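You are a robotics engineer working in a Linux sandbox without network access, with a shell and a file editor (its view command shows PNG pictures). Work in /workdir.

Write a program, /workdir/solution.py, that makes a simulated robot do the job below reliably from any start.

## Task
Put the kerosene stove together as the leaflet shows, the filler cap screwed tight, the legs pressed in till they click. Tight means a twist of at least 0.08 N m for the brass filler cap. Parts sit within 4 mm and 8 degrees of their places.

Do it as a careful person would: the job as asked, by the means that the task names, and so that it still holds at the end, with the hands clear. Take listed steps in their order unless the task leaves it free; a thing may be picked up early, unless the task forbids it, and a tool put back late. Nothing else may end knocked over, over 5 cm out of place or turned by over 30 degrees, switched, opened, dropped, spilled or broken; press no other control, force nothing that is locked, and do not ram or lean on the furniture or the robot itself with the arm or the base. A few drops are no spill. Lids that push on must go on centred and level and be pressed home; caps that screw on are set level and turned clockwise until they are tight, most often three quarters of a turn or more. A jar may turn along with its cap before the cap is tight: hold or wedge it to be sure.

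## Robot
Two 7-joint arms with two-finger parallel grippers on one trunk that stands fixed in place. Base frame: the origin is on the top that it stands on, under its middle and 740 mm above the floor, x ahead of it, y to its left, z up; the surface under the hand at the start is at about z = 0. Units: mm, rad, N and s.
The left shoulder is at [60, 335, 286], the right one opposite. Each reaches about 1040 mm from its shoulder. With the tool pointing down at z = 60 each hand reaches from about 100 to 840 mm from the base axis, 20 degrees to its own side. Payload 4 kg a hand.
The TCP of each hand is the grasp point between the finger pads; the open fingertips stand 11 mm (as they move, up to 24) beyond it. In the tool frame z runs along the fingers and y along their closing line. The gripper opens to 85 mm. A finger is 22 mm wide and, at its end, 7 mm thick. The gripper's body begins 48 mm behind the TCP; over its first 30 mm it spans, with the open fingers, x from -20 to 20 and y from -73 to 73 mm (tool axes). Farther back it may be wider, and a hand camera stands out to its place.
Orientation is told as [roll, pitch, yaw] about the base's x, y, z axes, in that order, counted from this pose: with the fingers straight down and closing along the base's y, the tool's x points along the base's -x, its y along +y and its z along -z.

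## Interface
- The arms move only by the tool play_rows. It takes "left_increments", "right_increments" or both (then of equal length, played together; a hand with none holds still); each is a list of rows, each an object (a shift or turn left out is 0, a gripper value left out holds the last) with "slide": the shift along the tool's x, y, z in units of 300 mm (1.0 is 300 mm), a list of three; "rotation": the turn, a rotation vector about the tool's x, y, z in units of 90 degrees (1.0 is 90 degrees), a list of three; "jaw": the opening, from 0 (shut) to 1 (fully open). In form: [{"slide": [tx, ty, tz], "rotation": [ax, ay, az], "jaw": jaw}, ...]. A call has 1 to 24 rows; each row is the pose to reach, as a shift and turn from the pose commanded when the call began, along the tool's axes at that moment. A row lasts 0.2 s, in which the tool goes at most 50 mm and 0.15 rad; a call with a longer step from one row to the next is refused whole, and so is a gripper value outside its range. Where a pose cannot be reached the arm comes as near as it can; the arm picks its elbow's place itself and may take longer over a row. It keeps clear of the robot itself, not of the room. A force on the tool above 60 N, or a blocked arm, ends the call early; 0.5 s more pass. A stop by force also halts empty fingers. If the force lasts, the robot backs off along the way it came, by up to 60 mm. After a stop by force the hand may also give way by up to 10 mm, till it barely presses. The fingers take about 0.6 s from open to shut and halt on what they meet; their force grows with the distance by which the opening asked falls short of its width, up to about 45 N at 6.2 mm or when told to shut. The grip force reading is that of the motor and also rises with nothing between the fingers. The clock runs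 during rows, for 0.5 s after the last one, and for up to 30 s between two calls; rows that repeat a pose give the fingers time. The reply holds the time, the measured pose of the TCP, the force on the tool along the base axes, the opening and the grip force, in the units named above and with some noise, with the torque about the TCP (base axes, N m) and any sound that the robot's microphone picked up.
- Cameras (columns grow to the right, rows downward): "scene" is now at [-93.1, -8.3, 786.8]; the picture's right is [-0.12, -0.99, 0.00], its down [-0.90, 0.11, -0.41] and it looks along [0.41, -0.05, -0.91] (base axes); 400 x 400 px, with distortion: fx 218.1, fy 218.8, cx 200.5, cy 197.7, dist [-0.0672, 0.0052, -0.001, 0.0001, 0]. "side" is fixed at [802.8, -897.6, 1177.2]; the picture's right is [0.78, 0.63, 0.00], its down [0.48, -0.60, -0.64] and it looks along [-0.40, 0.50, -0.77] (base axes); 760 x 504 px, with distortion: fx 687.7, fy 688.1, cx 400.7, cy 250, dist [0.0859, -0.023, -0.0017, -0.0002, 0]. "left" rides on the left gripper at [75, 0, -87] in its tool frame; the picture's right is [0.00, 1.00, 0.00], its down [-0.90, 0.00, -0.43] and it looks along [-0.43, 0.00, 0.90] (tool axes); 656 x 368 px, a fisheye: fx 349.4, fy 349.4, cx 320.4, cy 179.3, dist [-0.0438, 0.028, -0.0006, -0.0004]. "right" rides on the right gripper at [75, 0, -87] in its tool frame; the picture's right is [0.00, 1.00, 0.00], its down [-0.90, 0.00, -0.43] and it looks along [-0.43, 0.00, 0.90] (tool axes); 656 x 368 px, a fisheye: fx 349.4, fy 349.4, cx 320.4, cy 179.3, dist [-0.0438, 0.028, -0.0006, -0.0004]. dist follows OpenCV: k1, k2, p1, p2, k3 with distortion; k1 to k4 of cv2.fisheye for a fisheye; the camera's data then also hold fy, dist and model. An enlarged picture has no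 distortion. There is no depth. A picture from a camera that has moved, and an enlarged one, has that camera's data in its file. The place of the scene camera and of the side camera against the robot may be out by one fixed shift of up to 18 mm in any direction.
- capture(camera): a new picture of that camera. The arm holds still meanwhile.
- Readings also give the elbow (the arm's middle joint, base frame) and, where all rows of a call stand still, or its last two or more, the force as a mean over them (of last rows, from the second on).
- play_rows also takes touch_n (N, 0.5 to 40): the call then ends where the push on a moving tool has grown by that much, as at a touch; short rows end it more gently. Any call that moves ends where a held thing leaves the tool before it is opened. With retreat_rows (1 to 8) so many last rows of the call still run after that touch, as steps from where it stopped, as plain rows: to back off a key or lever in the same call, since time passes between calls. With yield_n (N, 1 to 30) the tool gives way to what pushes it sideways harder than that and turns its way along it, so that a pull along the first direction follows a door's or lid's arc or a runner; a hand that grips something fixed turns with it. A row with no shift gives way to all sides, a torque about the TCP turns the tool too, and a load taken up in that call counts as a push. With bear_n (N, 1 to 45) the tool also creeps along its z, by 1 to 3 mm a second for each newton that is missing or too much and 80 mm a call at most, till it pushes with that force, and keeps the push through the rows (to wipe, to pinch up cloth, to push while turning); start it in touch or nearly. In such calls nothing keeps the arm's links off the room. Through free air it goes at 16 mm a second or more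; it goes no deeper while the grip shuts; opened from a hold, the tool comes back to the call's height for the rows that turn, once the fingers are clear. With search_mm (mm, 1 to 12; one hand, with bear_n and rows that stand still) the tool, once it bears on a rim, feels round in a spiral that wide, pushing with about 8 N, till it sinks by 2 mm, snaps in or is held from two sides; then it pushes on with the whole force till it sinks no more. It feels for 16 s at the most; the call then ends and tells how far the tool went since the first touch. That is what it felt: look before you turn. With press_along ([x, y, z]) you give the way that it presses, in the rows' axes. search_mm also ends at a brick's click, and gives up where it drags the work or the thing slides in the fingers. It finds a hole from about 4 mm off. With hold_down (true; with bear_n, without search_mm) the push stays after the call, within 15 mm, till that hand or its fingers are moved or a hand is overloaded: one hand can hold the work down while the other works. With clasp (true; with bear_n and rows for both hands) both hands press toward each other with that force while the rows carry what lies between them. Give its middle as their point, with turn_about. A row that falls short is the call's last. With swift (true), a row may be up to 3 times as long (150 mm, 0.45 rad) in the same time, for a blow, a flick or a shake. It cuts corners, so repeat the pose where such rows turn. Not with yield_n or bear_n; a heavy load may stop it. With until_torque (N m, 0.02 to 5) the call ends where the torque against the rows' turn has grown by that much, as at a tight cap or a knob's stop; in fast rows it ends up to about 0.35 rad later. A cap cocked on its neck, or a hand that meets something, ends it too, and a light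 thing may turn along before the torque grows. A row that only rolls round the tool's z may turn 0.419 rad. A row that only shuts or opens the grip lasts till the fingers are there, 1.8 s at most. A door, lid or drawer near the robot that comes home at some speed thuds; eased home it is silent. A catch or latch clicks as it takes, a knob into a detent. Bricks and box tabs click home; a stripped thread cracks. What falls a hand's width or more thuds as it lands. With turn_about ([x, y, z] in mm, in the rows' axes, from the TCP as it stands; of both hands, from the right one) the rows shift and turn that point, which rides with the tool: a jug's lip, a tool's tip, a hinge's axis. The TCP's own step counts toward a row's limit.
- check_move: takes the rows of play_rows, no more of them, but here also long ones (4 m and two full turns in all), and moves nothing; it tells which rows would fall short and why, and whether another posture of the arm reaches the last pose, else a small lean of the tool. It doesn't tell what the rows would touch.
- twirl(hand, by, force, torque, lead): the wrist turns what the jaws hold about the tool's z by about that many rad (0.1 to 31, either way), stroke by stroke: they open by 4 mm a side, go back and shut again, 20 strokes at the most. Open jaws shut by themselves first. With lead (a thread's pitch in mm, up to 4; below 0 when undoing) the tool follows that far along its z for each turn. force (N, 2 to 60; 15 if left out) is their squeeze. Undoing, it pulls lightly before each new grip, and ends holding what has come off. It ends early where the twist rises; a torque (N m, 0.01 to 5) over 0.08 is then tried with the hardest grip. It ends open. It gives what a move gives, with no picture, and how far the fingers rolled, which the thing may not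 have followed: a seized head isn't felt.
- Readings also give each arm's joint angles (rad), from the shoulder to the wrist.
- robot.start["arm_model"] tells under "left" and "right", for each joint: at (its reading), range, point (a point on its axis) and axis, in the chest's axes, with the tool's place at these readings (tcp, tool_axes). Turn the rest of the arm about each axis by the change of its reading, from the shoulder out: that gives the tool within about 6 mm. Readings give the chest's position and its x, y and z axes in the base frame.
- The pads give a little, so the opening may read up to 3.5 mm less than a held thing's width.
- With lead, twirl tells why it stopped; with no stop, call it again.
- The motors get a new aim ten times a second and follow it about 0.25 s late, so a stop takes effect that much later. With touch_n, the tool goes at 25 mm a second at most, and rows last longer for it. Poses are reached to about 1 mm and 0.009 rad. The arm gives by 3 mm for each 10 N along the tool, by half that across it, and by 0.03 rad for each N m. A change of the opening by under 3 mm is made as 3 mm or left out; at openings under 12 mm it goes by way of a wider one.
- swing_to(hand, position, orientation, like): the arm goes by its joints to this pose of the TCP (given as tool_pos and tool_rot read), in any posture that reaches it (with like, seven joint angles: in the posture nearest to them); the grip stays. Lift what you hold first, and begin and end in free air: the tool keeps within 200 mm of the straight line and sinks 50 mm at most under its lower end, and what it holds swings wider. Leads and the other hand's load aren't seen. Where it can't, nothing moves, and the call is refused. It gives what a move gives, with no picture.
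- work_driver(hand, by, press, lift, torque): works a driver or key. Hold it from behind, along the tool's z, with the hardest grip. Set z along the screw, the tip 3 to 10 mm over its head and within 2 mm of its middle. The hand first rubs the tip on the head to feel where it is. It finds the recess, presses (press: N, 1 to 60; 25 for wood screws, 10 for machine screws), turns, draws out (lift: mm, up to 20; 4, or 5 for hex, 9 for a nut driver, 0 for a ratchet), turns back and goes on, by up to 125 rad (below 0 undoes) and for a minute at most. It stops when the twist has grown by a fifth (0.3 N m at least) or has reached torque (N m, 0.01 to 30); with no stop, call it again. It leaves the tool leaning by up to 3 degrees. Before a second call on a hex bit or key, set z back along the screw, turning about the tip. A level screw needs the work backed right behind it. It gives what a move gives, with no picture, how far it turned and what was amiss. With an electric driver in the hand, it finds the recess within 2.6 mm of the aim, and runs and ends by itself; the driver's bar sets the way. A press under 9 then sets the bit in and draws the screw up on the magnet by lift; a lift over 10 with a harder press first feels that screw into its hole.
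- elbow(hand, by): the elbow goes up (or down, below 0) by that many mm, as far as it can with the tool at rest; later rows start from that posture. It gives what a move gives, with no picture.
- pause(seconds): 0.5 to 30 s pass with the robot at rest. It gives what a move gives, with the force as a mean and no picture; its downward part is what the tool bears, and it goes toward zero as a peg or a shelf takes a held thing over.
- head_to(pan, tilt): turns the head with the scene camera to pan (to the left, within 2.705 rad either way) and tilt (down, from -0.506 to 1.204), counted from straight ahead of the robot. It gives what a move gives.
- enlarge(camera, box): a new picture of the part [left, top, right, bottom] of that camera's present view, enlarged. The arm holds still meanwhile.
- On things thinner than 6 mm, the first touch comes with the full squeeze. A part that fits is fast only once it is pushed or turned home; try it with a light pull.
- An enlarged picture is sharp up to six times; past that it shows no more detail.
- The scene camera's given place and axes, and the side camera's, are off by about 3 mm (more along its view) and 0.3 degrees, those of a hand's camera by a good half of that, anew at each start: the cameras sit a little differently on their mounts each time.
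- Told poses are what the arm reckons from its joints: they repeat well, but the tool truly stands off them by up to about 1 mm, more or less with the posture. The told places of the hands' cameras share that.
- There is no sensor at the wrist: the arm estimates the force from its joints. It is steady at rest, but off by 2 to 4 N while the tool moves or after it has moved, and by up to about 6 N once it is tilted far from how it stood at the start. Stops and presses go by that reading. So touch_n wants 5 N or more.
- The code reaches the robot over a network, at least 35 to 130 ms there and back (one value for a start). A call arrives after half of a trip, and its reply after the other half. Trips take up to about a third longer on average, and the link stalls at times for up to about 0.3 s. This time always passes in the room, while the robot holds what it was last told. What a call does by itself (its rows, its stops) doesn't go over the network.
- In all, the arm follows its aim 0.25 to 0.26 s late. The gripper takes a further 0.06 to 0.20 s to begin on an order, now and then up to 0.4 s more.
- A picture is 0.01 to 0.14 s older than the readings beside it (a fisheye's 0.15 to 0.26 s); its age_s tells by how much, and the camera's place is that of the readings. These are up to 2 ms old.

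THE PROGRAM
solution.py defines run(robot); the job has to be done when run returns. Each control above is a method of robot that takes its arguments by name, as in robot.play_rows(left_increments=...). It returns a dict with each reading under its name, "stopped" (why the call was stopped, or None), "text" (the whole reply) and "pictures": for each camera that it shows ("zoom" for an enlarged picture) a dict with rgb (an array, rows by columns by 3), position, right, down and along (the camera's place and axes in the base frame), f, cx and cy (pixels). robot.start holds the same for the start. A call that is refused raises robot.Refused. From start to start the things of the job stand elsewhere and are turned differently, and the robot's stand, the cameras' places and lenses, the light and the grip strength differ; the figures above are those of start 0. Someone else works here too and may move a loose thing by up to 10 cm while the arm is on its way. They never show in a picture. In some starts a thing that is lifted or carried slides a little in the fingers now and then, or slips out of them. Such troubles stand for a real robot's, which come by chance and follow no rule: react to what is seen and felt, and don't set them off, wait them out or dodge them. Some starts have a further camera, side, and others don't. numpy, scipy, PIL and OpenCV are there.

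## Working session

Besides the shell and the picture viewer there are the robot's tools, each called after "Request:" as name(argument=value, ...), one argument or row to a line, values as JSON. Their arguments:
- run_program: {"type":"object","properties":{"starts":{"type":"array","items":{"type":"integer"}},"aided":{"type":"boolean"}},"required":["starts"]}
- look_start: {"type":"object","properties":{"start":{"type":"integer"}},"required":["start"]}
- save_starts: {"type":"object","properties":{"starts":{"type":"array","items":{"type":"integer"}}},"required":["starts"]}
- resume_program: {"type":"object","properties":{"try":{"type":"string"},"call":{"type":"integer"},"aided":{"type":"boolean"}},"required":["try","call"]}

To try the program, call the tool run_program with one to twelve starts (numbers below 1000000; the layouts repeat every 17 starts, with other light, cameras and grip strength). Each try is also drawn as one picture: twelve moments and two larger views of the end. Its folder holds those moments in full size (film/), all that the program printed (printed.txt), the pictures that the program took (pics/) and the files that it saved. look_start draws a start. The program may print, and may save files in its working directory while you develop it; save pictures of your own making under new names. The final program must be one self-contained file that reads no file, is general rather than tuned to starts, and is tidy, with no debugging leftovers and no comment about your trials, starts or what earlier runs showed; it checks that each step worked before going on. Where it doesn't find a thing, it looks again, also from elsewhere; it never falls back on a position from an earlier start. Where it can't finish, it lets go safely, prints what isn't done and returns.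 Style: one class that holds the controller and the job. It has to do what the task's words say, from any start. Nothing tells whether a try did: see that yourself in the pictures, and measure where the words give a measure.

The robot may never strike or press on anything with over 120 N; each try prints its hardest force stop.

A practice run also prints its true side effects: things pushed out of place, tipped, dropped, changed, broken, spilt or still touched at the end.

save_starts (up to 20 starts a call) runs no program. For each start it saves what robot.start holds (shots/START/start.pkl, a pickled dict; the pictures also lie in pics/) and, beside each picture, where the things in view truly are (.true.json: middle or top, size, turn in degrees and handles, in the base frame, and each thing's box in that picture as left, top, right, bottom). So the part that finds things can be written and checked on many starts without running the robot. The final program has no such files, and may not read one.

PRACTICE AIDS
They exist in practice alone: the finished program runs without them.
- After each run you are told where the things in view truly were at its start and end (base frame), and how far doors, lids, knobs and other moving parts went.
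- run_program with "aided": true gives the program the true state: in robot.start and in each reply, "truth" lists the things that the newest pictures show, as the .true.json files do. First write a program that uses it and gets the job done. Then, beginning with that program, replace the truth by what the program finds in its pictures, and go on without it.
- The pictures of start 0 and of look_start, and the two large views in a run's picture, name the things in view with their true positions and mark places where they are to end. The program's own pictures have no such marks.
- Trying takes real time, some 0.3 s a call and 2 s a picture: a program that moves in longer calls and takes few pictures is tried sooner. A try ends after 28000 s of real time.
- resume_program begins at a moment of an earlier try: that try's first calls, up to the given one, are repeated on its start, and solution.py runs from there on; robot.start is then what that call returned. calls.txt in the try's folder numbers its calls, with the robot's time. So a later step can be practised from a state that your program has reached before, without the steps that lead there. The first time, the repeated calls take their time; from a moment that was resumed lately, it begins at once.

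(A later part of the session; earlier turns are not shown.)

```bash
cd /workdir/dev; sed -n 1,290p src/e_class.py
```

```text
# ---------------------------------------------------------------- the job

class StoveBuilder:
    """Drives both arms to put the stove together."""

    def __init__(self, robot):
        self.robot, self.now = robot, robot.start
        self.arms = {hand: arm_geometry(self.now["arm_model"][hand], self.now["chest position"]) for hand in HANDS}
        self.pillars = {hand: arm_things(arm, np.zeros(7))[:2] for hand, arm in self.arms.items()}
        self.lenses = {hand: self.now["pictures"][hand] for hand in HANDS}
        self.mounts = {hand: inverse(self.tool(hand)) @ camera_pose(self.lenses[hand]) for hand in HANDS}
        self.corrections = {hand: np.eye(4) for hand in HANDS}
        self.calibrated = set()
        self.table = table_outline(self.now["pictures"]["scene"])
        self.bounds = elbow_room(self.table)
        self.tank, self.things, self.lost = new_thing("tank"), [], []
        self.held, self.way_out = dict.fromkeys(HANDS), dict.fromkeys(HANDS, Z)
        self.steps = [Record(kind=kind, base=base, place=place, depth=depth, part=None, done=False, tries=0)
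                      for kind, base, place, depth in STEPS]
        self.goals, self.shunned, self.phantoms = [], [], []
        self.trail = {hand: [] for hand in HANDS}
        self.moved, self.snapped = True, False

    # ------------------------------------------------------------ readings and moves

    def act(self, control, **arguments):
        """Call a control that moves something, keep its readings, and see that no load has slipped out."""
        self.now = getattr(self.robot, control)(**arguments)
        self.moved = control != "pause"
        self.snapped |= "snap" in self.now["text"]
        for hand, part in self.held.items():
            if part:
                part.pose = self.tool(hand) @ part.in_hand
                if self.opening(hand) < 0.4 * part.grip.width:
                    self.held[hand] = None
                    self.lose(part)
                    raise RuntimeError(f"the {part.kind} slipped out of the {hand} hand")
        return self.now

    def attempt(self, step, *arguments):
        """Whether a step works.  If not, the pose last gone to is shunned from then on."""
        try:
            step(*arguments)
        except (RuntimeError, ValueError, LookupError, self.robot.Refused) as trouble:
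            print(trouble)
            self.shunned += self.goals[-1:]
            return False
        return True

    def dislike(self, hand, tool):
        """A cost for tool poses near or under those at which something went wrong, and more if turned alike."""
        return sum(1 + 2 * (np.abs(pose - tool)[:3, :3].max() < 0.4) for side, pose in self.shunned
                   if side == hand and np.linalg.norm((pose - tool)[:2, 3]) < 30)

    def tool(self, hand):
        rotation = Rotation.from_euler("xyz", self.now[hand + "_tool_rot"]).as_matrix() @ DOWN
        return frame(self.now[hand + "_tool_pos"], rotation)

    def joints(self, hand):
        return np.array(self.now[hand + "_joint angles"])

    def opening(self, hand):
        return self.now[hand + "_gripper_width"]

    def rows(self, hand, goal, step):
        """Rows that take the tool straight to a pose, with steps of at most that many mm."""
        move = inverse(self.tool(hand)) @ goal
        rotation = Rotation.from_matrix(move[:3, :3]).as_rotvec()
        count = int(min(24, max(np.linalg.norm(move[:3, 3]) / step, np.linalg.norm(rotation) / 0.12) + 1))
        return [{"slide": (move[:3, 3] * part / 300).tolist(), "rotation": (rotation * part / (np.pi / 2)).tolist()}
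                for part in np.arange(1, count + 1) / count]

    def line(self, hand, goal, step=30.0, **options):
        """Move straight to a pose.  Gives why the move was stopped, or None."""
        return self.act("play_rows", **{hand + "_increments": self.rows(hand, goal, step)}, **options)["stopped"]

    def reach(self, hand, goal, tolerance=2.0, point=(0, 0, 0)):
        """Move straight to a pose through free air, and correct till a point of the tool frame is there."""
        for _ in range(4):
            tool = self.tool(hand)
            miss = carried(goal, point) - carried(tool, point)
            askew = Rotation.from_matrix(goal[:3, :3] @ tool[:3, :3].T).magnitude() > 0.013
            if not askew and np.linalg.norm(miss * (1, 1, 0.4)) < tolerance:
                return
            wary = {"touch_n": 14} if self.held[hand] and miss[2] < 5 else {}
            gain = 1 if np.abs(miss).max() > 1.2 else 0.7
            stopped = self.line(hand, goal if askew else shifted(tool, gain * miss), **wary)
            if stopped:
                raise RuntimeError(f"the {hand} hand was stopped: {stopped}")
        if np.linalg.norm(self.tool(hand)[:3, 3] - goal[:3, 3]) > 4:
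            raise RuntimeError(f"the {hand} hand fell short")

    def push(self, hand, shift, step, touch):
        """Go straight by a shift until the force has grown by touch.  Gives how many mm were left."""
        goal = shifted(self.tool(hand), shift)
        self.line(hand, goal, step, touch_n=touch)
        return (goal - self.tool(hand))[:3, 3] @ unit(shift)

    def roll(self, hand, angle, step, lead=0.0):
        """Turn the tool about its z, following a thread of that lead."""
        angles = np.linspace(0, angle, int(abs(angle) / step) + 2)[1:]
        rows = [{"slide": [0, 0, lead * part / (2 * np.pi) / 300], "rotation": [0, 0, part / (np.pi / 2)]}
                for part in angles.tolist()]
        if self.act("play_rows", **{hand + "_increments": rows})["stopped"]:
            raise RuntimeError(f"the {hand} hand was stopped: {self.now['stopped']}")

    def set_jaw(self, hand, opening):
        self.act("play_rows", **{hand + "_increments": [{"jaw": float(np.clip(opening / 85, 0, 1))}] * 2})

    # ------------------------------------------------------------ paths

    def body(self, hand):
        """An arm's links and its gripper as things."""
        gripper = Record(kind="hand", model=hand_model(round(self.opening(hand))), pose=self.tool(hand))
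        return arm_things(self.arms[hand], self.joints(hand)) + [gripper]

    def standing(self, *but):
        """The things that are in no hand, but for those named."""
        return [thing for thing in self.things if not any(thing is other for other in (*but, *self.held.values()))]

    def of_kind(self, kind):
        return [thing for thing in self.things if thing.kind == kind]

    def stove(self, *but):
        """The tank and the parts that are on it, but for those named."""
        return [self.tank] + [thing for thing in self.standing(self.tank, *but) if thing.fitted]

    def floor(self):
        """The height above which the hands miss the things whose places are not known."""
        return max((sought.model.high[2] + 20 for sought in self.lost), default=0.0)

    def from_walls(self, places):
        """For each set of places of an arm's joints, how far the arm stays inside its bounds."""
        return -(outside(self.bounds, places[:, 3:]) + (58, 52, 52, 100, 75)).max(1)

    def room(self, hand, joints, other_arm, floor=0.0):
        """The least distances from an arm and its load in the postures: to things, and to the robot or the walls."""
        places, tools = forward(self.arms[hand], joints)
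        points = hand_model(round(self.opening(hand))).skin[::5]
        if self.held[hand]:
            points = np.vstack([points, carried(self.held[hand].in_hand, self.held[hand].model.skin[::5])])
        points, things, robot = carried(tools, points), self.standing(), [MAST, *other_arm]
        balls, radii = arm_balls(places)
        return np.array([
            min(gap(points, things), gap(balls[:, 6:], things, radii[6:]), points[..., 2].min() - floor),
            min(gap(points, [self.pillars[hand][0], *robot], 8.0), gap(balls[:, 6:], robot, radii[6:] + 8),
                self.from_walls(places).min())])

    def posture(self, hand, tool, near):
        """The handiest joint angles for a tool pose when coming from others, and their cost."""
        joints, cost = postures(self.arms[hand], tool)
        if len(joints):
            cost = cost + np.abs(joints - near) @ (0.2, 0.2, 0.2, 0.2, 0.2, 0.2, 0.1)
            cost[self.from_walls(forward(self.arms[hand], joints)[0]) < 15] = np.inf
        return (joints[cost.argmin()], cost.min()) if np.isfinite(cost).any() else (None, np.inf)

    def sweep(self, first, last):
        """The postures that a swing goes through."""
        return np.linspace(first, last, int(np.abs(last - first) @ (25, 25, 15, 20, 12, 12, 6)) + 2)

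    def route(self, hand, here, goal, other_arm):
        """A free way from a posture to a tool pose: how far to rise first, and the postures to swing through."""
        start, at_start = forward(self.arms[hand], here)[1][0], self.room(hand, here, other_arm)
        shoulder = self.arms[hand].points[1]
        middle = (start[:3, 3] + goal[:3, 3]) / 2 - shoulder
        detours = [None] + [tool_pose(shoulder + polar(400, np.arctan2(middle[1], middle[0]) * share, 90), yaw)
                            for share in (1, 0) for yaw in (np.pi, np.pi / 2, -np.pi / 2)]
        for detour in detours + self.trail[hand][-2:]:
            close = []
            for height in np.arange(min(start[2, 3], goal[2, 3]), 420, 30):
                rise, above = max(0, height - start[2, 3]), shifted(goal, Z * max(0, height - goal[2, 3]))
                stops = [here if rise < 1 else self.posture(hand, shifted(start, rise * Z), here)[0]]
                for pose in (detour, above, goal):
                    if pose is not None and stops[-1] is not None:
                        stops.append(self.posture(hand, pose, stops[-1])[0])
                if stops[-1] is None or np.abs(stops[-1] - stops[-2])[[3, 5, 6]].max() > 1.2:
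                    continue
                up, *swings, down = (self.sweep(a, b) for a, b in zip([here, *stops], stops))
                at_goal = np.maximum(self.room(hand, stops[-1], other_arm), (-np.inf, 4))
                at_ends = self.room(hand, np.vstack([up, down]), other_arm)
                if any(at_ends < np.minimum(np.minimum(at_start, at_goal) - 1, 4)):
                    break
                free = self.room(hand, np.vstack(swings), other_arm, self.floor())
                if free[0] > 1 and all(free > np.minimum(at_ends - 1.5, 14)):
                    close.append((free[0], rise, swings))
                    if free[0] > 14:
                        break
            if close:
                return max(close, key=lambda way: way[0])[1:]
        return None

    def can_get(self, hand, here, goal):
        """Whether there is a way from a posture to a tool pose once the other arm has moved aside."""
        return self.route(hand, here, goal, self.pillars[OTHER[hand]]) is not None

    def travel(self, hand, goal):
        """Bring the tool to a pose by a free way, moving the other arm aside if need be."""
        self.goals.append((hand, goal))
        route = self.route(hand, self.joints(hand), goal, self.body(OTHER[hand]))
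        if route is None:
            self.park(OTHER[hand], goal)
            route = self.route(hand, self.joints(hand), goal, self.body(OTHER[hand]))
        if route is None:
            raise RuntimeError(f"the {hand} hand has no free way")
        self.follow(hand, route, goal)

    def swing(self, hand, first, last):
        """Go from one posture to another by the joints or, where the robot will not, in short straight moves."""
        tools = forward(self.arms[hand], np.linspace(first, last, int(np.abs(last - first).max() / 0.2) + 2))[1]
        angles = Rotation.from_matrix(tools[-1, :3, :3] @ DOWN).as_euler("xyz")
        try:
            self.act("swing_to", hand=hand, position=tools[-1, :3, 3].tolist(), orientation=angles.tolist(),
                     like=last.tolist())
        except self.robot.Refused:
            for tool in tools[1:]:
                self.reach(hand, tool, 5.0)
        else:
            if self.now["stopped"]:
                raise RuntimeError(f"the {hand} hand was stopped: {self.now['stopped']}")

    def follow(self, hand, route, goal):
        """Go along a route and on to its goal."""
        rise, paths = route
        self.trail[hand].append(self.tool(hand))
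        self.reach(hand, shifted(self.tool(hand), rise * Z), 5.0)
        for path in paths:
            stops = np.linspace(path[0], path[-1], int(np.abs(path[-1] - path[0])[:6].max() / 1.1) + 2)
            for first, last in zip(stops, stops[1:]):
                self.swing(hand, first, last)
        self.reach(hand, goal, 3.0)

    def park(self, hand, *busy):
        """Take an arm up and away from the stove and from the poses that the other one needs."""
        other_arm, shoulder, choices = self.body(OTHER[hand]), self.arms[hand].points[1], []
        avoided = np.array([pose[:3, 3] for pose in busy] + [thing.pose[:3, 3] for thing in self.of_kind("tank")])
        for bearing in np.arange(-30, 106, 15) * DEG * np.sign(shoulder[1]):
            for radius in (260, 340):
                place = shoulder + polar(radius, bearing, 105)
                apart = np.linalg.norm((avoided.reshape(-1, 3) - place)[:, :2], axis=1).min(initial=420)
                for yaw in np.arange(0, 360, 45) * DEG:
                    tool = tool_pose(place, yaw)
                    joints, cost = self.posture(hand, tool, self.joints(hand))
                    if joints is not None and self.room(hand, joints, other_arm).min() > 15:
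                        choices.append((cost - apart / 60, len(choices), tool))
        for _, _, tool in sorted(choices)[:15]:
            route = self.route(hand, self.joints(hand), tool, other_arm)
            if route:
                return self.follow(hand, route, tool)
        raise RuntimeError(f"the {hand} arm cannot get out of the way")

    def take_turn(self, hand, *busy):
        """See that the other arm leaves this one room at the stove and at the poses, letting it out if need be."""
        other = OTHER[hand]
        tool = self.tool(other)
        places = [pose[:3, 3] for pose in busy] + [thing.pose[:3, 3] for thing in self.of_kind("tank")]
        in_the_way = tool[2, 3] < 330 or any(np.linalg.norm((place - tool[:3, 3])[:2]) < 300 for place in places)
        if in_the_way and not self.attempt(self.park, other, *busy):
            self.park(hand, tool, *busy)
            self.park(other, *busy)

    # ------------------------------------------------------------ looking

    def eye(self, hand, tool):
        """The pose of a hand's camera at a tool pose."""
        return tool @ self.mounts[hand] @ self.corrections[hand]

    def view(self, hand, points=None):
        """A picture of a hand's camera: all of it, or enlarged around some points."""
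        if self.moved:
            self.act("pause", seconds=0.5)
        if points is None:
            picture, scale = self.robot.capture(camera=hand)["pictures"][hand], 1.0
        else:
            picture = self.robot.enlarge(camera=hand, box=self.window(hand, points))["pictures"]["zoom"]
            scale = min(1.0, np.linalg.norm(points.mean(0) - picture["position"]) / picture["f"] / FINEST)
        robot = [MAST, *self.body(OTHER[hand]), *[self.body(hand)[k] for k in (0, 1, 4)]]
        return Record(rgb=cv2.resize(picture["rgb"], None, fx=scale, fy=scale, interpolation=cv2.INTER_AREA),
                      pose=camera_pose(picture) @ self.corrections[hand], f=picture["f"] * scale,
                      centre=(picture["cx"] * scale - 0.5, picture["cy"] * scale - 0.5), robot=robot, cache={},
                      fisheye=picture["dist"] if picture.get("model") == "fisheye" else None)

    def window(self, hand, points):
        """The box of a hand camera's picture that holds the points."""
        lens = self.lenses[hand]
        whole = Record(pose=self.eye(hand, self.tool(hand)), f=lens["f"], centre=(lens["cx"], lens["cy"]),
                       fisheye=lens["dist"])
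        pixels, size = project(whole, points), np.array(lens["rgb"].shape[1::-1])
        low, high = np.clip(pixels.min(0), 0, size), np.clip(pixels.max(0), 0, size)
```

```bash
cd /workdir/dev; sed -n 290,533p src/e_class.py
```

```text
        low, high = np.clip(pixels.min(0), 0, size), np.clip(pixels.max(0), 0, size)
        half = np.minimum(max((high - low).max() / 2 + 6, 50), size / 2)
        middle = np.clip((low + high) / 2, half, size - half)
        return [int(value) for value in (*(middle - half), *(middle + half))]

    def around(self, thing, margin):
        """Points that span a thing and a margin around it."""
        return np.vstack([surface(thing)[::3] + margin * way for way in (X, -X, Y, -Y)])

    def vantage(self, target, spot, hands=HANDS, sides=()):
        """The hand and tool pose that best bring a target, in plain sight, to a spot of the tool frame.

        It is seen from above, or from one of the directions given as sides.
        """
        choices = []
        for hand in hands:
            for lean in np.array([0, -20, 20, -40, 40]) * DEG:
                for yaw in np.arange(0, 360, 30) * DEG:
                    tool = tool_pose(target, yaw, lean) @ frame(-np.array(spot))
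                    joints, cost = self.posture(hand, tool, self.joints(hand))
                    if joints is not None:
                        sight = self.eye(hand, tool)[:3, 3] - target
                        cost += min((8 * angle_between(sight, side) for side in sides),
                                    default=2 * angle_between(sight, Z))
                        cost += np.linalg.norm(target - self.arms[hand].points[1]) / 150 + self.dislike(hand, tool)
                        choices.append((cost, len(choices), hand, tool, joints))
        probes = target + np.array([(0, 0, 0), (12, 0, 0), (-12, 0, 0), (0, 12, 0), (0, -12, 0)])
        blockers = [MAST, *self.standing(), *(pillar[0] for pillar in self.pillars.values())]
        for _, _, hand, tool, joints in sorted(choices):
            if self.room(hand, joints, self.pillars[OTHER[hand]], self.floor()).min() > 20 \
                    and hidden(probes, self.eye(hand, tool)[:3, 3], blockers).mean() < 0.5 \
                    and self.can_get(hand, self.joints(hand), tool):
                return hand, tool
        return None, None

    def go_to_see(self, target, spot, hands=HANDS, sides=()):
        """Take a camera to a vantage on a target.  Gives its hand."""
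        for _ in range(3):
            hand, tool = self.vantage(target, spot, hands, sides)
            if hand and self.attempt(self.take_turn, hand, tool, frame(target)) \
                    and self.attempt(self.travel, hand, tool):
                return hand
        raise RuntimeError("a place cannot be looked at")

    def look_from(self, sides, target, distance, points):
        """An enlarged picture of some points, taken that far from a target and from one of the sides."""
        return self.view(self.go_to_see(target, (0, 0, distance), sides=sides), points)

    # ------------------------------------------------------------ finding things

    def overlook(self, near=None):
        """Pictures of the table from high up and from a place outward, each of what the earlier ones show least."""
        spots = grid(self.table, 50) + 15 * Z
        interest = np.ones(len(spots))
        if near is not None:
            interest = 0.02 + np.exp(-((spots - near)[:, :2] ** 2).sum(1) / 120 ** 2)
        closeness = np.exp(-((spots[:, None] - spots) ** 2).sum(2) / (200 if near is None else 90) ** 2)
        for _ in range(22):
            best = (closeness @ interest).argmax()
            interest = interest * (1 - 0.6 * closeness[best])
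            hand, tool = self.vantage(spots[best], (-90, 0, 345))
            if hand and self.attempt(self.travel, hand, tool):
                view = self.view(hand)
                interest = interest * (1 - 0.9 * clarity(view, spots, self.things))
                yield view

    def find(self, sought, views, more):
        """Whether some pictures of the table, or else more, show a lost group, and a closer look bears that out."""
        batch = list(views)
        while True:
            guesses = [guess for view in batch for guess in search(sought, [view], self.things, self.table)
                       if guess.merit > SURE / 2 and guess.shown > 0.6]
            fresh = (guess for guess in sorted(guesses, key=lambda guess: -guess.merit)
                     if all(np.linalg.norm(middle(guess) - middle(tried)) > 20 for tried in sought.tried))
            for guess in islice(fresh, min(len(batch) + 1, 3)):
                sought.tried.append(guess)
                if self.attempt(self.examine, sought, guess):
                    return True
            batch = list(islice(more, 1))
            if not batch:
                return False
            views += batch

    def admit(self, found, pose):
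        """Note a lost group as being at a pose."""
        self.things += found.members
        self.lost = [sought for sought in self.lost if sought is not found]
        for member, place in zip(found.members, found.places):
            member.pose = pose @ place
            if member.kind in REVERSIBLE and member.pose[2, 2] < -0.1:
                member.pose = upended(member)

    def close_sight(self, sought, guess, across):
        """The best sight of a lost group near a guess, in a picture from above that leans either way along a line."""
        centre, size, lean = middle(guess), sought.model.size, 0.8 * np.append(across, 0)
        away = max(140 + size / 3, self.floor() + 60 - crown(guess)[2])
        view = self.look_from([Z + lean, Z - lean], crown(guess), away, self.around(guess, 20 + size / 8))
        poses = [twisted(guess.pose, np.array([0, 0, 0, 0, 0, yaw]), centre) for yaw in np.arange(0, 360, 60) * DEG]
        sights = [seen for seen in search(sought, [view], self.things, square(centre, 0.8 * size + 15), poses)
                  if seen.shown > 0.7 and np.linalg.norm(middle(seen) - centre) < 10 + size / 3
                  and outside(self.table, middle(seen)) < -10]
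        for seen in sights:
            seen.merit += max(seen.support - 0.6, 0) * (seen.merit > SURE / 3)
            seen.evidence = evidence([view], seen, self.things)
        least = 0.7 * max([SURE] + [seen.merit for seen in sights])
        sights = [seen for seen in sights if seen.merit > least]
        if not sights:
            raise RuntimeError(f"no {sought.kind} is where one seemed to be")
        return max(sights, key=lambda seen: (seen.merit > SURE, seen.evidence))

    def examine(self, sought, guess):
        """Note a lost group if a close look at its broad side, and in doubt one from its end, bears out a guess."""
        spreads, axes = np.linalg.eigh(np.cov(surface(guess)[:, :2].T))
        seen = self.close_sight(sought, guess, axes[:, 0] * (spreads[1] > 1.6 * spreads[0]))
        if seen.merit < SURE * (1.5 if sought.model.size < 60 else 1.0):
            again = self.close_sight(sought, seen, axes[:, 1])
            if seen.merit + again.merit < 2 * SURE or np.linalg.norm(middle(again) - middle(seen)) > 8:
                raise RuntimeError(f"what seemed to be the {sought.kind} is not")
            seen = max(seen, again, key=lambda sight: sight.support)
        self.admit(sought, seen.pose)

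    def hunt(self, sought, near):
        """Look from all round for a part that may lie on or against others near a place.  Notes the best sight."""
        if np.linalg.norm((near - middle(self.tank))[:2]) < 125:
            near = (near + 2 * middle(self.tank)) / 3
        if any(np.linalg.norm((near - seen.hunted_at)[:2]) < 15 for seen in sought.sights):
            return
        radius = 115 + sought.model.size / 4
        around = [thing for thing in self.things if thing.kind != "leaflet"
                  and np.linalg.norm((middle(thing) - near)[:2]) < radius + 30]
        target = np.append(near[:2], max([crown(thing)[2] for thing in around], default=20))
        points = near * (1, 1, 0) + [polar(radius, angle, z) for angle in range(7) for z in (0, target[2] + 20)]
        views = [self.look_from([polar(0.7, angle * DEG, 1)], target, 200, points) for angle in (45, 135, 225, 315)]
        for view in views if around else ():
            register(view, around, self.standing(*around))
        guesses = [sought.pose, sought.members[0].origin]
        seen = search_anywhere(sought.model, views, self.things, self.table, near, radius, guesses)
        seen.merit *= 0.7 ** sum(np.linalg.norm(middle(seen) - place) < 12 for place in self.phantoms)
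        seen.hunted_at = near
        sought.sights.append(seen)

    def miss(self, sought):
        """Note that a group of things has to be looked for."""
        self.things = [thing for thing in self.things if not any(thing is member for member in sought.members)]
        self.lost.append(sought)

    def lose(self, part):
        """Note that a part has to be looked for by itself, and so have those that it bore."""
        self.miss(group([part]))
        if not part.strayed:
            part.missed_at = middle(part)
        part.fitted, part.strayed, part.block, part.relaid = False, False, None, 0
        for step in self.steps:
            if step.part is part:
                step.part, step.done = None, False
            elif step.part and step.base == part.kind:
                self.lose(step.part)

    def doubt(self, thing, trouble="is not where it was"):
        """Give up on a thing's place: first together with all that it stands on, the next time by itself."""
        if thing.strayed:
            self.phantoms.append(middle(thing))
        if thing is self.tank or (thing.fitted and not thing.doubts):
            self.miss(group(self.stove()))
        elif thing.block and not thing.doubts:
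            self.miss(group([thing.block] + [pin for pin in self.things if pin.block is thing.block]))
        else:
            self.lose(thing)
        thing.doubts += 1
        raise RuntimeError(f"the {thing.kind} {trouble}")

    def pared(self, sought):
        """What is left of a lost group once the parts that are in doubt are looked for by themselves."""
        self.admit(sought, sought.pose)
        first, *others = sought.members
        for member in others:
            if member.doubts and (member.fitted or member.block):
                self.lose(member)
        self.miss(group([first] + [member for member in others if member.fitted or member.block]))
        return self.lost[-1]

    def retrieve(self, sought):
        """Find a lost group again: near its last place, then all over the table, and a part also among other things."""
        pictures, part, can_fall = self.overlook(middle(sought)), sought.members[0], sought.kind in STANCES
        sought.stances, sought.tried, sought.sights = STANCES.get(sought.kind, sought.stances), [], []

        def unsure(merit):
            return all(seen.merit < merit for seen in sought.sights)

        if self.find(sought, [], islice(pictures, 2)):
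            return
        if any(member.doubts for member in sought.members[1:]):
            return self.retrieve(self.pared(sought))
        if can_fall:
            self.attempt(self.hunt, sought, middle(sought))
        if (unsure(2 * SURE) or part.doubts > 1) and self.find(sought, [], pictures):
            return
        likely = [self.tank, *sorted(sought.tried, key=lambda guess: -guess.merit)[:2]]
        for place in [part.missed_at, *map(middle, likely)]:
            if can_fall and unsure(2 * SURE):
                self.attempt(self.hunt, sought, place)
        if unsure(SURE):
            raise RuntimeError(f"the {sought.kind} cannot be found")
        self.admit(sought, max(sought.sights, key=lambda seen: seen.merit).pose)
        part.strayed = True

    def survey(self):
        """Look over the table and find what is on it: large things first, as bits of them resemble the small ones."""
        for hand in HANDS:
            self.set_jaw(hand, 85)
            self.line(hand, shifted(self.tool(hand), Z * max(0, 370 - self.tool(hand)[2, 3])))
        singles = ("ring", "wide tube", "narrow tube", "spreader", "cap", "rest", "rest", "rest")
        self.lost = [group([new_thing("leaflet")]), stand("leg"), group([self.tank]), stand("wick"),
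                     *(group([new_thing(kind)]) for kind in singles)]
        leaflet, views, pictures = self.lost[0], [], self.overlook()
        for view in pictures:
            views.append(view)
            sights = search(leaflet, views, [], self.table) if len(views) >= 8 else []
            if sights and sights[0].merit > SURE * 8 / len(views) and sights[0].shown > 0.8:
                break
        else:
            raise RuntimeError("the leaflet cannot be found")
        self.admit(leaflet, sights[0].pose)
        for sought in list(self.lost):
            if self.find(sought, views, pictures) and sought.kind == "tank":
                all(self.attempt(self.calibrate, hand) for hand in HANDS)

    def calibrate(self, hand):
        """Find how a camera truly sits on its hand, by turning it above the tank."""
        tank, sights = self.tank, []
        self.go_to_see(crown(tank), (0, 0, 190), [hand])
        wrist, others = self.joints(hand), self.standing(tank)
        for last in sorted((-2.0, 0.0, 2.0), key=lambda angle: -angle * np.sign(wrist[6])):
            joints = np.append(wrist[:6], last + 0.5 * np.sign(wrist[6]))
            self.travel(hand, forward(self.arms[hand], joints)[1][0])
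            view = self.view(hand, carried(tank.pose, [polar(98, angle, 60) for angle in np.arange(0, 6.3, 0.4)]))
            seen = Record(model=tank.model, pose=tank.pose)
            if fit([view], seen, others, freedom_of([7 * X, 7 * Y, 4 * Z], [2 * DEG * Z])) > 0.3:
                sights.append((view, seen))
        if len(sights) < 3:
            self.doubt(tank)
        tank.pose, change = hand_eye(sights, others, shifted(sights[-1][1].pose, -Z * sights[-1][1].pose[2, 3]))
        self.corrections[hand] = self.corrections[hand] @ change
        self.calibrated.add(hand)
```

```bash
cd /workdir/dev; cat t_tip.py; echo ------; cat t_dbg.py; echo ------; cat s100b.py; echo -----; cat build.sh; echo; cat state.sh
```

```text
class Tip(Dbg):
    def tips(self,hand,ring,entry):
        r=super().tips(hand,ring,entry)
        c=self.robot.capture(camera=hand); self.calls+=1
        log('TIPS',r,[(t['centre'],t['tilt']) for t in c.get('truth',[]) if 'ring' in t['name']]); return r
    def aim(self,hand,bases,entry):
        change=super().aim(hand,bases,entry)
        if self.offs:
            a,b=self.offs.pop(0); log('INJECT',a,b); return shifted(change,a*entry[:3,1]+b*entry[:3,0])
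        return change
    def insert(self,hand,bases,seat,depth):
        self.offs=[(0,4.5),(2,0)]
        super().insert(hand,bases,seat,depth)
def run(robot):
    b=builder(robot,Tip)
    try:
        step=b.steps[14]; part=b.held['right']; ring=b.of_kind('ring')[0]; entry=shifted(b.seat(step),9*Z)
        b.act('pause',seconds=0.5)
        for up in (0,5.5,2,1.5):
            if up: b.line('right',shifted(b.tool('right'),up*Z),1.0)
            b.tips('right',ring,entry)
        b.line('right',shifted(b.tool('right'),18*Z),10.0)
        b.tips('right',ring,entry)
        b.insert('right',[ring],b.seat(step),9); b.release('right'); b.confirm('right',part,b.seat(step))
        step.part=part; part.fitted=True; step.done=True
        b.run()
    except Exception: log(traceback.format_exc())
    log('END cpu',time.process_time(),'clock',b.now['clock'])
------


import pickle, time, traceback, base64, zlib
np.set_printoptions(precision=2,suppress=True,linewidth=200)
LOG=open('log.txt','w')
def log(*a): print(*a,file=LOG,flush=True)
_print=print
def print(*a,**k):
    _print(*a,**k)
    if not k: log('SAY',*a)
def P(T): return '%s %s'%(T[:3,3].round(2),(Rotation.from_matrix(T[:3,:3]).as_rotvec()/DEG).round(2))
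KIND={id(m):k for k,m in MODELS.items()}
_search=search; QUIET=[0]
def search(sought,*a,**k):
    QUIET[0]+=1; r=_search(sought,*a,**k); QUIET[0]-=1
    if r and r[0].merit>0.05: log('search',sought.kind,'ZOOM' if a[0][0].fisheye is None else '',[(round(float(t.merit),2),round(float(t.support),2),round(float(t.shown),2),carried(t.pose,t.model.centre).round().tolist()) for t in r[:3]])
    return r
def draw(views,thing,others):
    for v in views:
        if not hasattr(v,'shown'): v.shown=v.rgb.copy()
        pts,_=visible_outline(v,thing,others,7)
        for u in project(v,carried(thing.pose,pts)): cv2.circle(v.shown,(int(round(u[0])),int(round(u[1]))),1,(255,0,0) if 'green' in thing.model.colours else (0,255,255),-1)
        cv2.imwrite('o%03d.jpg'%v.n,v.shown[...,::-1])
_anywhere=search_anywhere
def search_anywhere(model,views,known,*a,**k):
    t=time.process_time(); QUIET[0]+=1; r=_anywhere(model,views,known,*a,**k); QUIET[0]-=1
    log('ANYWHERE',KIND.get(id(model)),[v.n for v in views],'merit %.2f'%r.merit,middle(r),'axis',r.pose[:3,2],'%.1fs'%(time.process_time()-t)); draw(views,r,known)
    return r
_fit=fit
def fit(views,thing,others,freedom):
    a=thing.pose; s=_fit(views,thing,others,freedom)
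    if not QUIET[0]:
        c=thing.model.centre*(1,1,0) if id(thing.model) in KIND else thing.model.centre
        log('  fit',KIND.get(id(thing.model)),[v.n for v in views],'s=%.2f'%s,'at',carried(thing.pose,c),'moved',carried(thing.pose,c)-carried(a,c),(Rotation.from_matrix(thing.pose[:3,:3]@a[:3,:3].T).as_rotvec()/DEG).round(2))
        draw(views,thing,others)
    return s
class Dbg(StoveBuilder):
    n=0; calls=0
    def act(self,control,**a):
        before=self.now
        try: return super().act(control,**a)
        finally:
            r=self.now; self.calls+=r is not before
            if r is before: log('REFUSED',control,a if control=='swing_to' else '')
            h=a.get('hand') or next((h for h in HANDS if h+'_increments' in a),None) or (control=='pause' and next((h for h in HANDS if self.held[h]),None))
            if h:
                extra=[l for l in r['text'].split('\n') if not l.startswith(('clock','left_','right_','chest','head','left joints','right joints','truth'))]
                log('  #%d %.1f %s %s'%(self.calls,r['clock'],control[:5],h[0]),r[h+'_tool_pos'],r[h+'_tool_rot'],'F',r[h+'_ft_force'],'w',r[h+'_gripper_width'],{k:v for k,v in a.items() if k not in('hand','position','orientation','like','seconds',h+'_increments')} or '',r[h+'_joint angles'] if control=='swing_to' else '',' | '.join(extra))
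    def view(self,hand,points=None):
        v=super().view(hand,points); self.n+=1; self.calls+=1; v.n=self.n
        slim=lambda ts:[(t.kind,t.pose) for t in ts]
        d={k:x for k,x in vars(v).items() if k not in('cache','robot','rgb')}
        d.update(hand=hand,now={k:x for k,x in self.now.items() if k not in('pictures','text')},things=slim(self.things),png=cv2.imencode('.png',v.rgb)[1],table=self.table)
        pickle.dump(d,open('v%03d.pkl'%self.n,'wb')); log('  view',self.n,hand,'zoom %.1f'%(v.f/349.4))
        return v
    def truth(self,hand,part):
        if 'truth' not in self.robot.start: return
        r=self.robot.capture(camera=hand); self.calls+=1
        ts=sorted(r.get('truth',[]),key=lambda t:np.linalg.norm(np.array(t['centre'])-middle(part)))
        log('TRUTH',[(t['name'],t['centre'],t['yaw'],t['tilt']) for t in ts[:1]],'mine',middle(part))
    def confirm(self,hand,part,seat):
        log('RELEASED',part.kind,P(part.pose))
        try: super().confirm(hand,part,seat)
        finally: self.truth(hand,part)
    def work(self,step):
        self.checkpoint('step %d %s try %d'%([s is step for s in self.steps].index(True),step.kind,step.tries))
        super().work(step)
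    def survey(self):
        if not self.things: super().survey()
        log('FOUND',[(t.kind,t.pose[:3,3].round().tolist()) for t in self.things],'LOST',[s.kind for s in self.lost])
    def plan(self,part,*a):
        t=time.process_time(); p=super().plan(part,*a)
        log('PLAN',part.kind,middle(part),len(a[1]),p and (p.hand,round(float(p.cost),1),([g is p.grip for g in GRIPS[part.kind]]+[True]).index(True),len(a[0]),'tilts',round(angle_between(p.take.tool[:3,2],-Z)/DEG),round(angle_between(p.put.tool[:3,2],-Z)/DEG)),'%.1fs'%(time.process_time()-t)); return p
    def checkpoint(self,name):
        class Pk(pickle.Pickler):
            def persistent_id(s,o): return KIND.get(id(o))
        d={k:x for k,x in vars(self).items() if k not in('robot','now')}; d['now']={k:x for k,x in self.now.items() if k not in('pictures','text')}
        d['lenses']={h:{**l,'rgb':np.zeros((368,656,0),np.uint8)} for h,l in self.lenses.items()}
        with open('ck%04d.pkl'%self.calls,'wb') as f: Pk(f).dump(d)
        log('CHECKPOINT',self.calls,name,'clock',self.now['clock'])
def builder(robot,cls=Dbg):
    if 'STATE' not in globals(): return cls(robot)
    import io
    class Un(pickle.Unpickler):
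        def persistent_load(s,k): return MODELS[k]
    b=cls.__new__(cls); vars(b).update(Un(io.BytesIO(zlib.decompress(base64.b64decode(STATE)))).load()); b.robot=robot; b.now=robot.start
    if not hasattr(b,'trail'):
        b.trail={h:[] for h in HANDS}; b.phantoms=[]
        for t in b.things+[m for s in b.lost for m in s.members]: t.missed_at=middle(t)
    return b
------
from s100 import *
import base64,zlib,io,stove
for hand,ns in (('left',(59,63,67)),('right',(75,79,83))):
    sights=[]; pose=b.tank.pose
    for n in ns:
        v,tool=pic('038_start100',n,hand); v.robot=[MAST,Record(kind='hand',model=hand_model(85),pose=tool)]
        seen=Record(model=b.tank.model,pose=pose); print(fit([v],seen,[],freedom_of([7*X,7*Y,4*Z],[2*DEG*Z])),seen.pose[:3,3]); sights.append((v,seen))
    p,change=hand_eye(sights,[],shifted(sights[-1][1].pose,-Z*sights[-1][1].pose[2,3])); b.corrections[hand]=change
    print(hand,p[:3,3],change[:3,3],Rotation.from_matrix(change[:3,:3]).as_rotvec()/DEG)
f0=stove.fit
g=None
for run,n in (('038_start100',613),('040_start100',624)):
    v,tool=pic(run,n,'right'); v.pose=v.pose@b.corrections['right']
    v.robot=[Record(kind='hand',model=hand_model(9),pose=tool)]
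    g=min(GRIPS['rest'],key=lambda g:np.abs((tool@inverse(g.tool))[:3,:3]-turn(Z,60*DEG)).sum()+g.cost)
    part=new_thing('rest',tool@inverse(g.tool)); print('nominal',middle(part))
    part.grip=g; part.in_hand=part.as_taken=inverse(g.tool); b.held['right']=part; b.tool=lambda h:tool
    def f1(vs,t,o,fr):
        a=t.pose; s=f0(vs,t,o,fr); print('   s %.2f'%s,middle(t),'moved',middle(t)-carried(a,t.model.centre),Rotation.from_matrix((t.pose@inverse(a))[:3,:3]).as_rotvec()/DEG); return s
    stove.fit=f1
    print(b.see_in_hand('right',v))
    if n==613:
        poses=[t.pose for t in b.things]; ch=b.shift_stove(v,b.of_kind('ring'),4,part)
        seat=b.of_kind('ring')[0].pose; 
        for t,p in zip(b.things,poses): t.pose=p
        seat=b.seat(b.steps[14]); print('pocket',seat[:3,3],'->',(ch@seat)[:3,3])
        im=overlay(v,part,[],scale=1); r=b.of_kind('ring')[0]; im=overlay(v,Record(model=r.model,pose=ch@r.pose),[part],scale=1,img=im,col=(0,0,255)); cv2.imwrite('/tmp/m100c.png',im)
    stove.fit=f0
del b.tool
b.things.append(part); part.origin=frame((245,-390,0)); part.missed_at=middle(part)
KIND={id(m):k for k,m in MODELS.items()}
class Pk(pickle.Pickler):
    def persistent_id(s,o): return KIND.get(id(o))
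d={k:x for k,x in vars(b).items() if k not in('robot','now')}
d['lenses']={h:{**l,'rgb':np.zeros((368,656,0),np.uint8)} for h,l in b.lenses.items()}
f=io.BytesIO(); Pk(f).dump(d)
open('t_state.py','w').write('\nSTATE=%r\n'%base64.b64encode(zlib.compress(f.getvalue())))
-----
#!/bin/bash
cd /workdir/dev; cat src/*.py > stove.py; cat stove.py "$@" > ../solution.py; python3 -m py_compile ../solution.py

#!/bin/bash
# state.sh run call -> t_state.py
python3 -c "
import base64,zlib,sys,glob
f=glob.glob('/workdir/runs/$1*/ck%04d.pkl'%$2)[0]
open('/workdir/dev/t_state.py','w').write('\nSTATE=%r\n'%base64.b64encode(zlib.compress(open(f,'rb').read())))"
```

```bash
cd /workdir/runs; ls -d 04*; ls 043_start100 | head -20; grep -n -E "TIPS|INJECT|RELEASED|SAY|TRUTH|CHECKPOINT" 043_start100/log.txt | head -50
```

```text
040_start100
041_start64
043_start100
calls.txt
ck0066.pkl
ck0120.pkl
ck0282.pkl
ck0507.pkl
ck0509.pkl
ck0724.pkl
ck0942.pkl
ck1160.pkl
ck1373.pkl
ck1599.pkl
ck1815.pkl
ck1824.pkl
ck2038.pkl
ck2272.pkl
ck2484.pkl
film
film.png
log.txt
o001.jpg
7:TIPS True [([293.0, 31.0, 195.0], 15)]
15:TIPS True [([293.0, 30.0, 190.0], 8)]
23:TIPS True [([293.0, 30.0, 188.0], 5)]
31:TIPS True [([292.0, 29.0, 187.0], 4)]
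39:TIPS False [([292.0, 29.0, 184.0], 0)]
48:INJECT 0 4.5
62:TIPS True [([292.0, 29.0, 189.0], 6)]
74:INJECT 2 0
104:TIPS False [([292.0, 29.0, 184.0], 0)]
108:RELEASED rest [328.89  90.84 182.12] [ 0.22  0.43 60.62]
114:TRUTH [('iron pot rest', [323.0, 81.0, 197.0], 61.0, 0)] mine [323.76  81.85 197.  ]
116:CHECKPOINT 66 step 15 rest try 1 clock 1103.3
140:INJECT 0 4.5
153:TIPS True [([292.0, 29.0, 186.0], 3)]
163:INJECT 2 0
175:TIPS False [([292.0, 29.0, 185.0], 1)]
180:RELEASED rest [218.01  28.34 183.46] [   0.25   -0.52 -179.68]
194:TRUTH [('iron pot rest', [264.0, 14.0, 170.0], 9.0, 90)] mine [232.24  29.17 197.  ]
195:SAY the rest does not sit in its place
196:CHECKPOINT 120 step 15 rest try 2 clock 1187.6
208:SAY no rest is where one seemed to be
213:SAY no rest is where one seemed to be
238:SAY no rest is where one seemed to be
243:SAY no rest is where one seemed to be
253:SAY no rest is where one seemed to be
257:SAY no rest is where one seemed to be
265:SAY no rest is where one seemed to be
268:SAY no rest is where one seemed to be
277:SAY no rest is where one seemed to be
282:SAY no rest is where one seemed to be
289:SAY no rest is where one seemed to be
293:SAY no rest is where one seemed to be
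301:SAY no rest is where one seemed to be
304:SAY no rest is where one seemed to be
310:SAY no rest is where one seemed to be
314:SAY no rest is where one seemed to be
318:SAY a place cannot be looked at
323:SAY no rest is where one seemed to be
331:SAY no rest is where one seemed to be
332:SAY a place cannot be looked at
356:SAY a place cannot be looked at
372:SAY the rest cannot be found
375:CHECKPOINT 282 step 15 rest try 3 clock 1726.1
387:SAY no rest is where one seemed to be
391:SAY no rest is where one seemed to be
414:SAY no rest is where one seemed to be
420:SAY no rest is where one seemed to be
427:SAY no rest is where one seemed to be
431:SAY no rest is where one seemed to be
441:SAY no rest is where one seemed to be
```

```bash
cd /workdir/runs; n=$(grep -n "RELEASED" 043_start100/log.txt | head -1 | cut -d: -f1); sed -n "$((n-42)),$((n+12))p" 043_start100/log.txt | cut -c1-230
```

```text
  #36 1072.5 play_ r [326.5, 90.5, 244.0] [-0.005, -0.257, 1.061] F [-1.5, 1.7, -0.7] w 8.7 {'touch_n': 14}  
  #37 1073.6 pause r [326.5, 90.6, 244.5] [-0.005, -0.258, 1.059] F [-1.5, 1.6, -0.6] w 8.7   
  view 8 right zoom 1.8
  fit rest [8] s=0.65 at [327.51  90.28 205.79] moved [ 2.34  2.43 -0.24] [0.14 0.   0.  ]
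  fit rest [8] s=0.63 at [327.56  90.35 205.73] moved [ 0.97 -0.04 -1.07] [ 0.12 -0.08  0.  ]
  fit rest [8] s=0.27 at [325.22  86.2  205.3 ] moved [1.47 0.87 0.03] [ 0.23 -0.08  0.  ]
  fit rest [8] s=0.64 at [327.55  90.52 205.62] moved [-0.2   0.59 -0.47] [ 0.06  0.2  -0.  ]
  fit ring [8] s=0.65 at [293.25  28.42 176.45] moved [-0.15 -0.17  0.45] [-0.12  0.45  0.09]
INJECT 2 0
  #39 1075.8 play_ r [319.6, 82.5, 244.9] [-0.005, -0.258, 1.061] F [-0.6, 1.2, 0.5] w 8.7 {'touch_n': 14}  
  #40 1076.8 play_ r [320.7, 81.9, 232.4] [-0.005, -0.258, 1.061] F [-2.1, 2.6, -0.4] w 8.7 {'touch_n': 14}  
  #41 1077.6 play_ r [320.7, 81.8, 232.9] [-0.005, -0.256, 1.059] F [-1.4, 2.3, -0.4] w 8.7 {'touch_n': 14}  
  #42 1078.3 play_ r [319.9, 82.9, 232.7] [-0.005, -0.258, 1.061] F [-1.1, 2.0, -2.2] w 8.7 {'touch_n': 14}  
  #43 1079.1 play_ r [319.7, 81.7, 232.4] [-0.003, -0.258, 1.059] F [-1.0, 1.6, -2.2] w 8.7 {'touch_n': 14}  
  #44 1081.3 play_ r [320.1, 82.1, 229.5] [-0.005, -0.258, 1.061] F [-0.8, 2.0, 0.3] w 8.7 {'touch_n': 7}  stopped in row 8 (right hand): the force on the tool changed by as much as was asked; the commanded pose now lies on the ro
  #45 1082.9 play_ r [320.4, 82.2, 229.1] [-0.002, -0.262, 1.059] F [-1.3, 1.5, 5.8] w 8.7 {'touch_n': 8}  
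  #46 1083.8 play_ r [320.1, 81.7, 241.1] [-0.006, -0.259, 1.059] F [-0.4, 0.7, -1.2] w 8.7   
  #47 1085.0 play_ r [319.9, 81.7, 271.4] [-0.006, -0.259, 1.061] F [-0.7, 0.6, 0.2] w 8.7   
  #48 1085.8 swing r [327.2, 89.7, 270.6] [-0.005, -0.256, 1.059] F [-1.0, 1.5, 0.0] w 8.7  [1.501, 0.346, 0.695, 1.663, -0.321, 0.972, -2.794] 
  #49 1087.4 play_ r [326.3, 90.0, 244.6] [-0.001, -0.262, 1.06] F [-1.6, 2.2, 0.2] w 8.7 {'touch_n': 14}  
  #50 1088.5 pause r [326.4, 90.2, 245.1] [-0.001, -0.262, 1.06] F [-1.6, 2.2, 0.3] w 8.7   
  view 9 right zoom 1.8
  fit rest [9] s=0.67 at [327.27  90.   206.67] moved [2.25 2.34 0.05] [0.3  0.02 0.  ]
  fit rest [9] s=0.67 at [327.36  90.4  206.4 ] moved [ 0.92  0.21 -1.  ] [0.57 0.2  0.  ]
  fit rest [9] s=0.29 at [324.71  85.51 206.31] moved [1.11 0.38 0.46] [-0.02  0.26 -0.  ]
  fit rest [9] s=0.67 at [327.46  90.3  206.42] moved [0.11 0.2  0.03] [ 0.23 -0.08  0.  ]
  fit ring [9] s=0.65 at [293.24  28.3  176.93] moved [-0.07 -0.13  0.93] [-0.31  0.59  0.03]
  #52 1090.5 play_ r [322.7, 82.3, 245.0] [0.004, -0.251, 1.058] F [0.8, 1.1, -0.2] w 8.7 {'touch_n': 14}  
  #53 1091.7 play_ r [323.5, 81.5, 232.8] [0.004, -0.25, 1.058] F [0.9, 1.8, -1.0] w 8.7 {'touch_n': 14}  
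  #54 1092.4 play_ r [322.3, 82.7, 233.1] [0.004, -0.251, 1.059] F [0.8, 2.9, 0.4] w 8.7 {'touch_n': 14}  
  #55 1093.2 play_ r [323.0, 81.8, 232.6] [0.004, -0.251, 1.057] F [0.3, 1.9, 1.6] w 8.7 {'touch_n': 14}  
  #56 1095.3 play_ r [323.0, 82.0, 224.4] [0.004, -0.251, 1.057] F [-0.5, 0.8, 0.1] w 8.7 {'touch_n': 7}  
  #57 1096.3 pause r [323.0, 82.0, 224.5] [0.004, -0.249, 1.057] F [-0.5, 0.8, -0.1] w 8.7   
  view 10 right zoom 0.8
  fit ring [10] s=0.58 at [292.91  28.67 176.03] moved [-0.42  0.32  0.03] [-0.09 -0.02 -0.24]
  fit ring [10] s=0.58 at [292.92  28.66 176.02] moved [-0.44  0.25 -2.38] [ 2.92 -1.7  -0.24]
  fit ring [10] s=0.28 at [292.94  28.85 179.27] moved [-0.53  0.25 -1.51] [ 1.82 -1.73 -0.11]
  fit ring [10] s=0.23 at [292.84  28.69 183.12] moved [-0.88 -0.36 -0.83] [ 0.65 -0.47 -0.16]
TIPS False [([292.0, 29.0, 184.0], 0)]
  #60 1099.7 play_ r [323.2, 82.1, 220.6] [0.004, -0.253, 1.057] F [-1.6, 2.4, 3.0] w 8.7 {'touch_n': 7}  
  #61 1100.9 play_ r [323.1, 82.2, 219.4] [-0.002, -0.245, 1.059] F [-0.3, 2.4, 1.0] w 19.1   
  #62 1102.2 play_ r [323.2, 82.2, 254.8] [-0.002, -0.246, 1.059] F [0.0, 1.9, -1.5] w 19.1   
RELEASED rest [328.89  90.84 182.12] [ 0.22  0.43 60.62]
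  view 11 right zoom 1.0
  fit ring [11] s=0.60 at [293.06  28.28 175.8 ] moved [-0.27 -0.07 -0.2 ] [ 0.28  0.07 -0.1 ]
  view 12 right zoom 2.0
  fit None [12] s=0.58 at [293.04  28.23  95.64] moved [-0.29 -0.12  0.14] [ 0.    0.   -0.19]
  fit rest [12] s=0.67 at [323.53  81.83 181.25] moved [ 0.68  1.01 -0.75] [-0.06  0.88 -0.  ]
TRUTH [('iron pot rest', [323.0, 81.0, 197.0], 61.0, 0)] mine [323.76  81.85 197.  ]
FOUND [('tank', [293.0, 28.0, -0.0]), ('cap', [207.0, 27.0, 50.0]), ('wick', [323.0, 46.0, 50.0]), ('wick', [293.0, 62.0, 50.0]), ('wick', [264.0, 45.0, 50.0]), ('wick', [264.0, 11.0, 50.0]), ('wick', [294.0, -6.0, 50.0]), ('wick'
CHECKPOINT 66 step 15 rest try 1 clock 1103.3
PLAN rest [ 175. -407.   15.] 1 ('right', 9.3, 5, 122, 'tilts', 30, 30) 2.3s
  #67 1108.1 play_ r [323.1, 82.4, 254.2] [-0.002, -0.245, 1.059] F [0.0, 2.0, -1.5] w 19.1   
  #68 1109.1 play_ r [323.0, 81.7, 282.3] [0.0, -0.245, 1.059] F [-1.7, 0.8, -0.8] w 19.1   
  #69 1111.3 swing r [241.3, -384.2, 282.2] [-0.002, 0.524, 0.332] F [-0.7, 2.3, 1.3] w 19.1  [0.969, 0.202, 1.166, 1.979, 0.086, 1.531, -2.601] 
```

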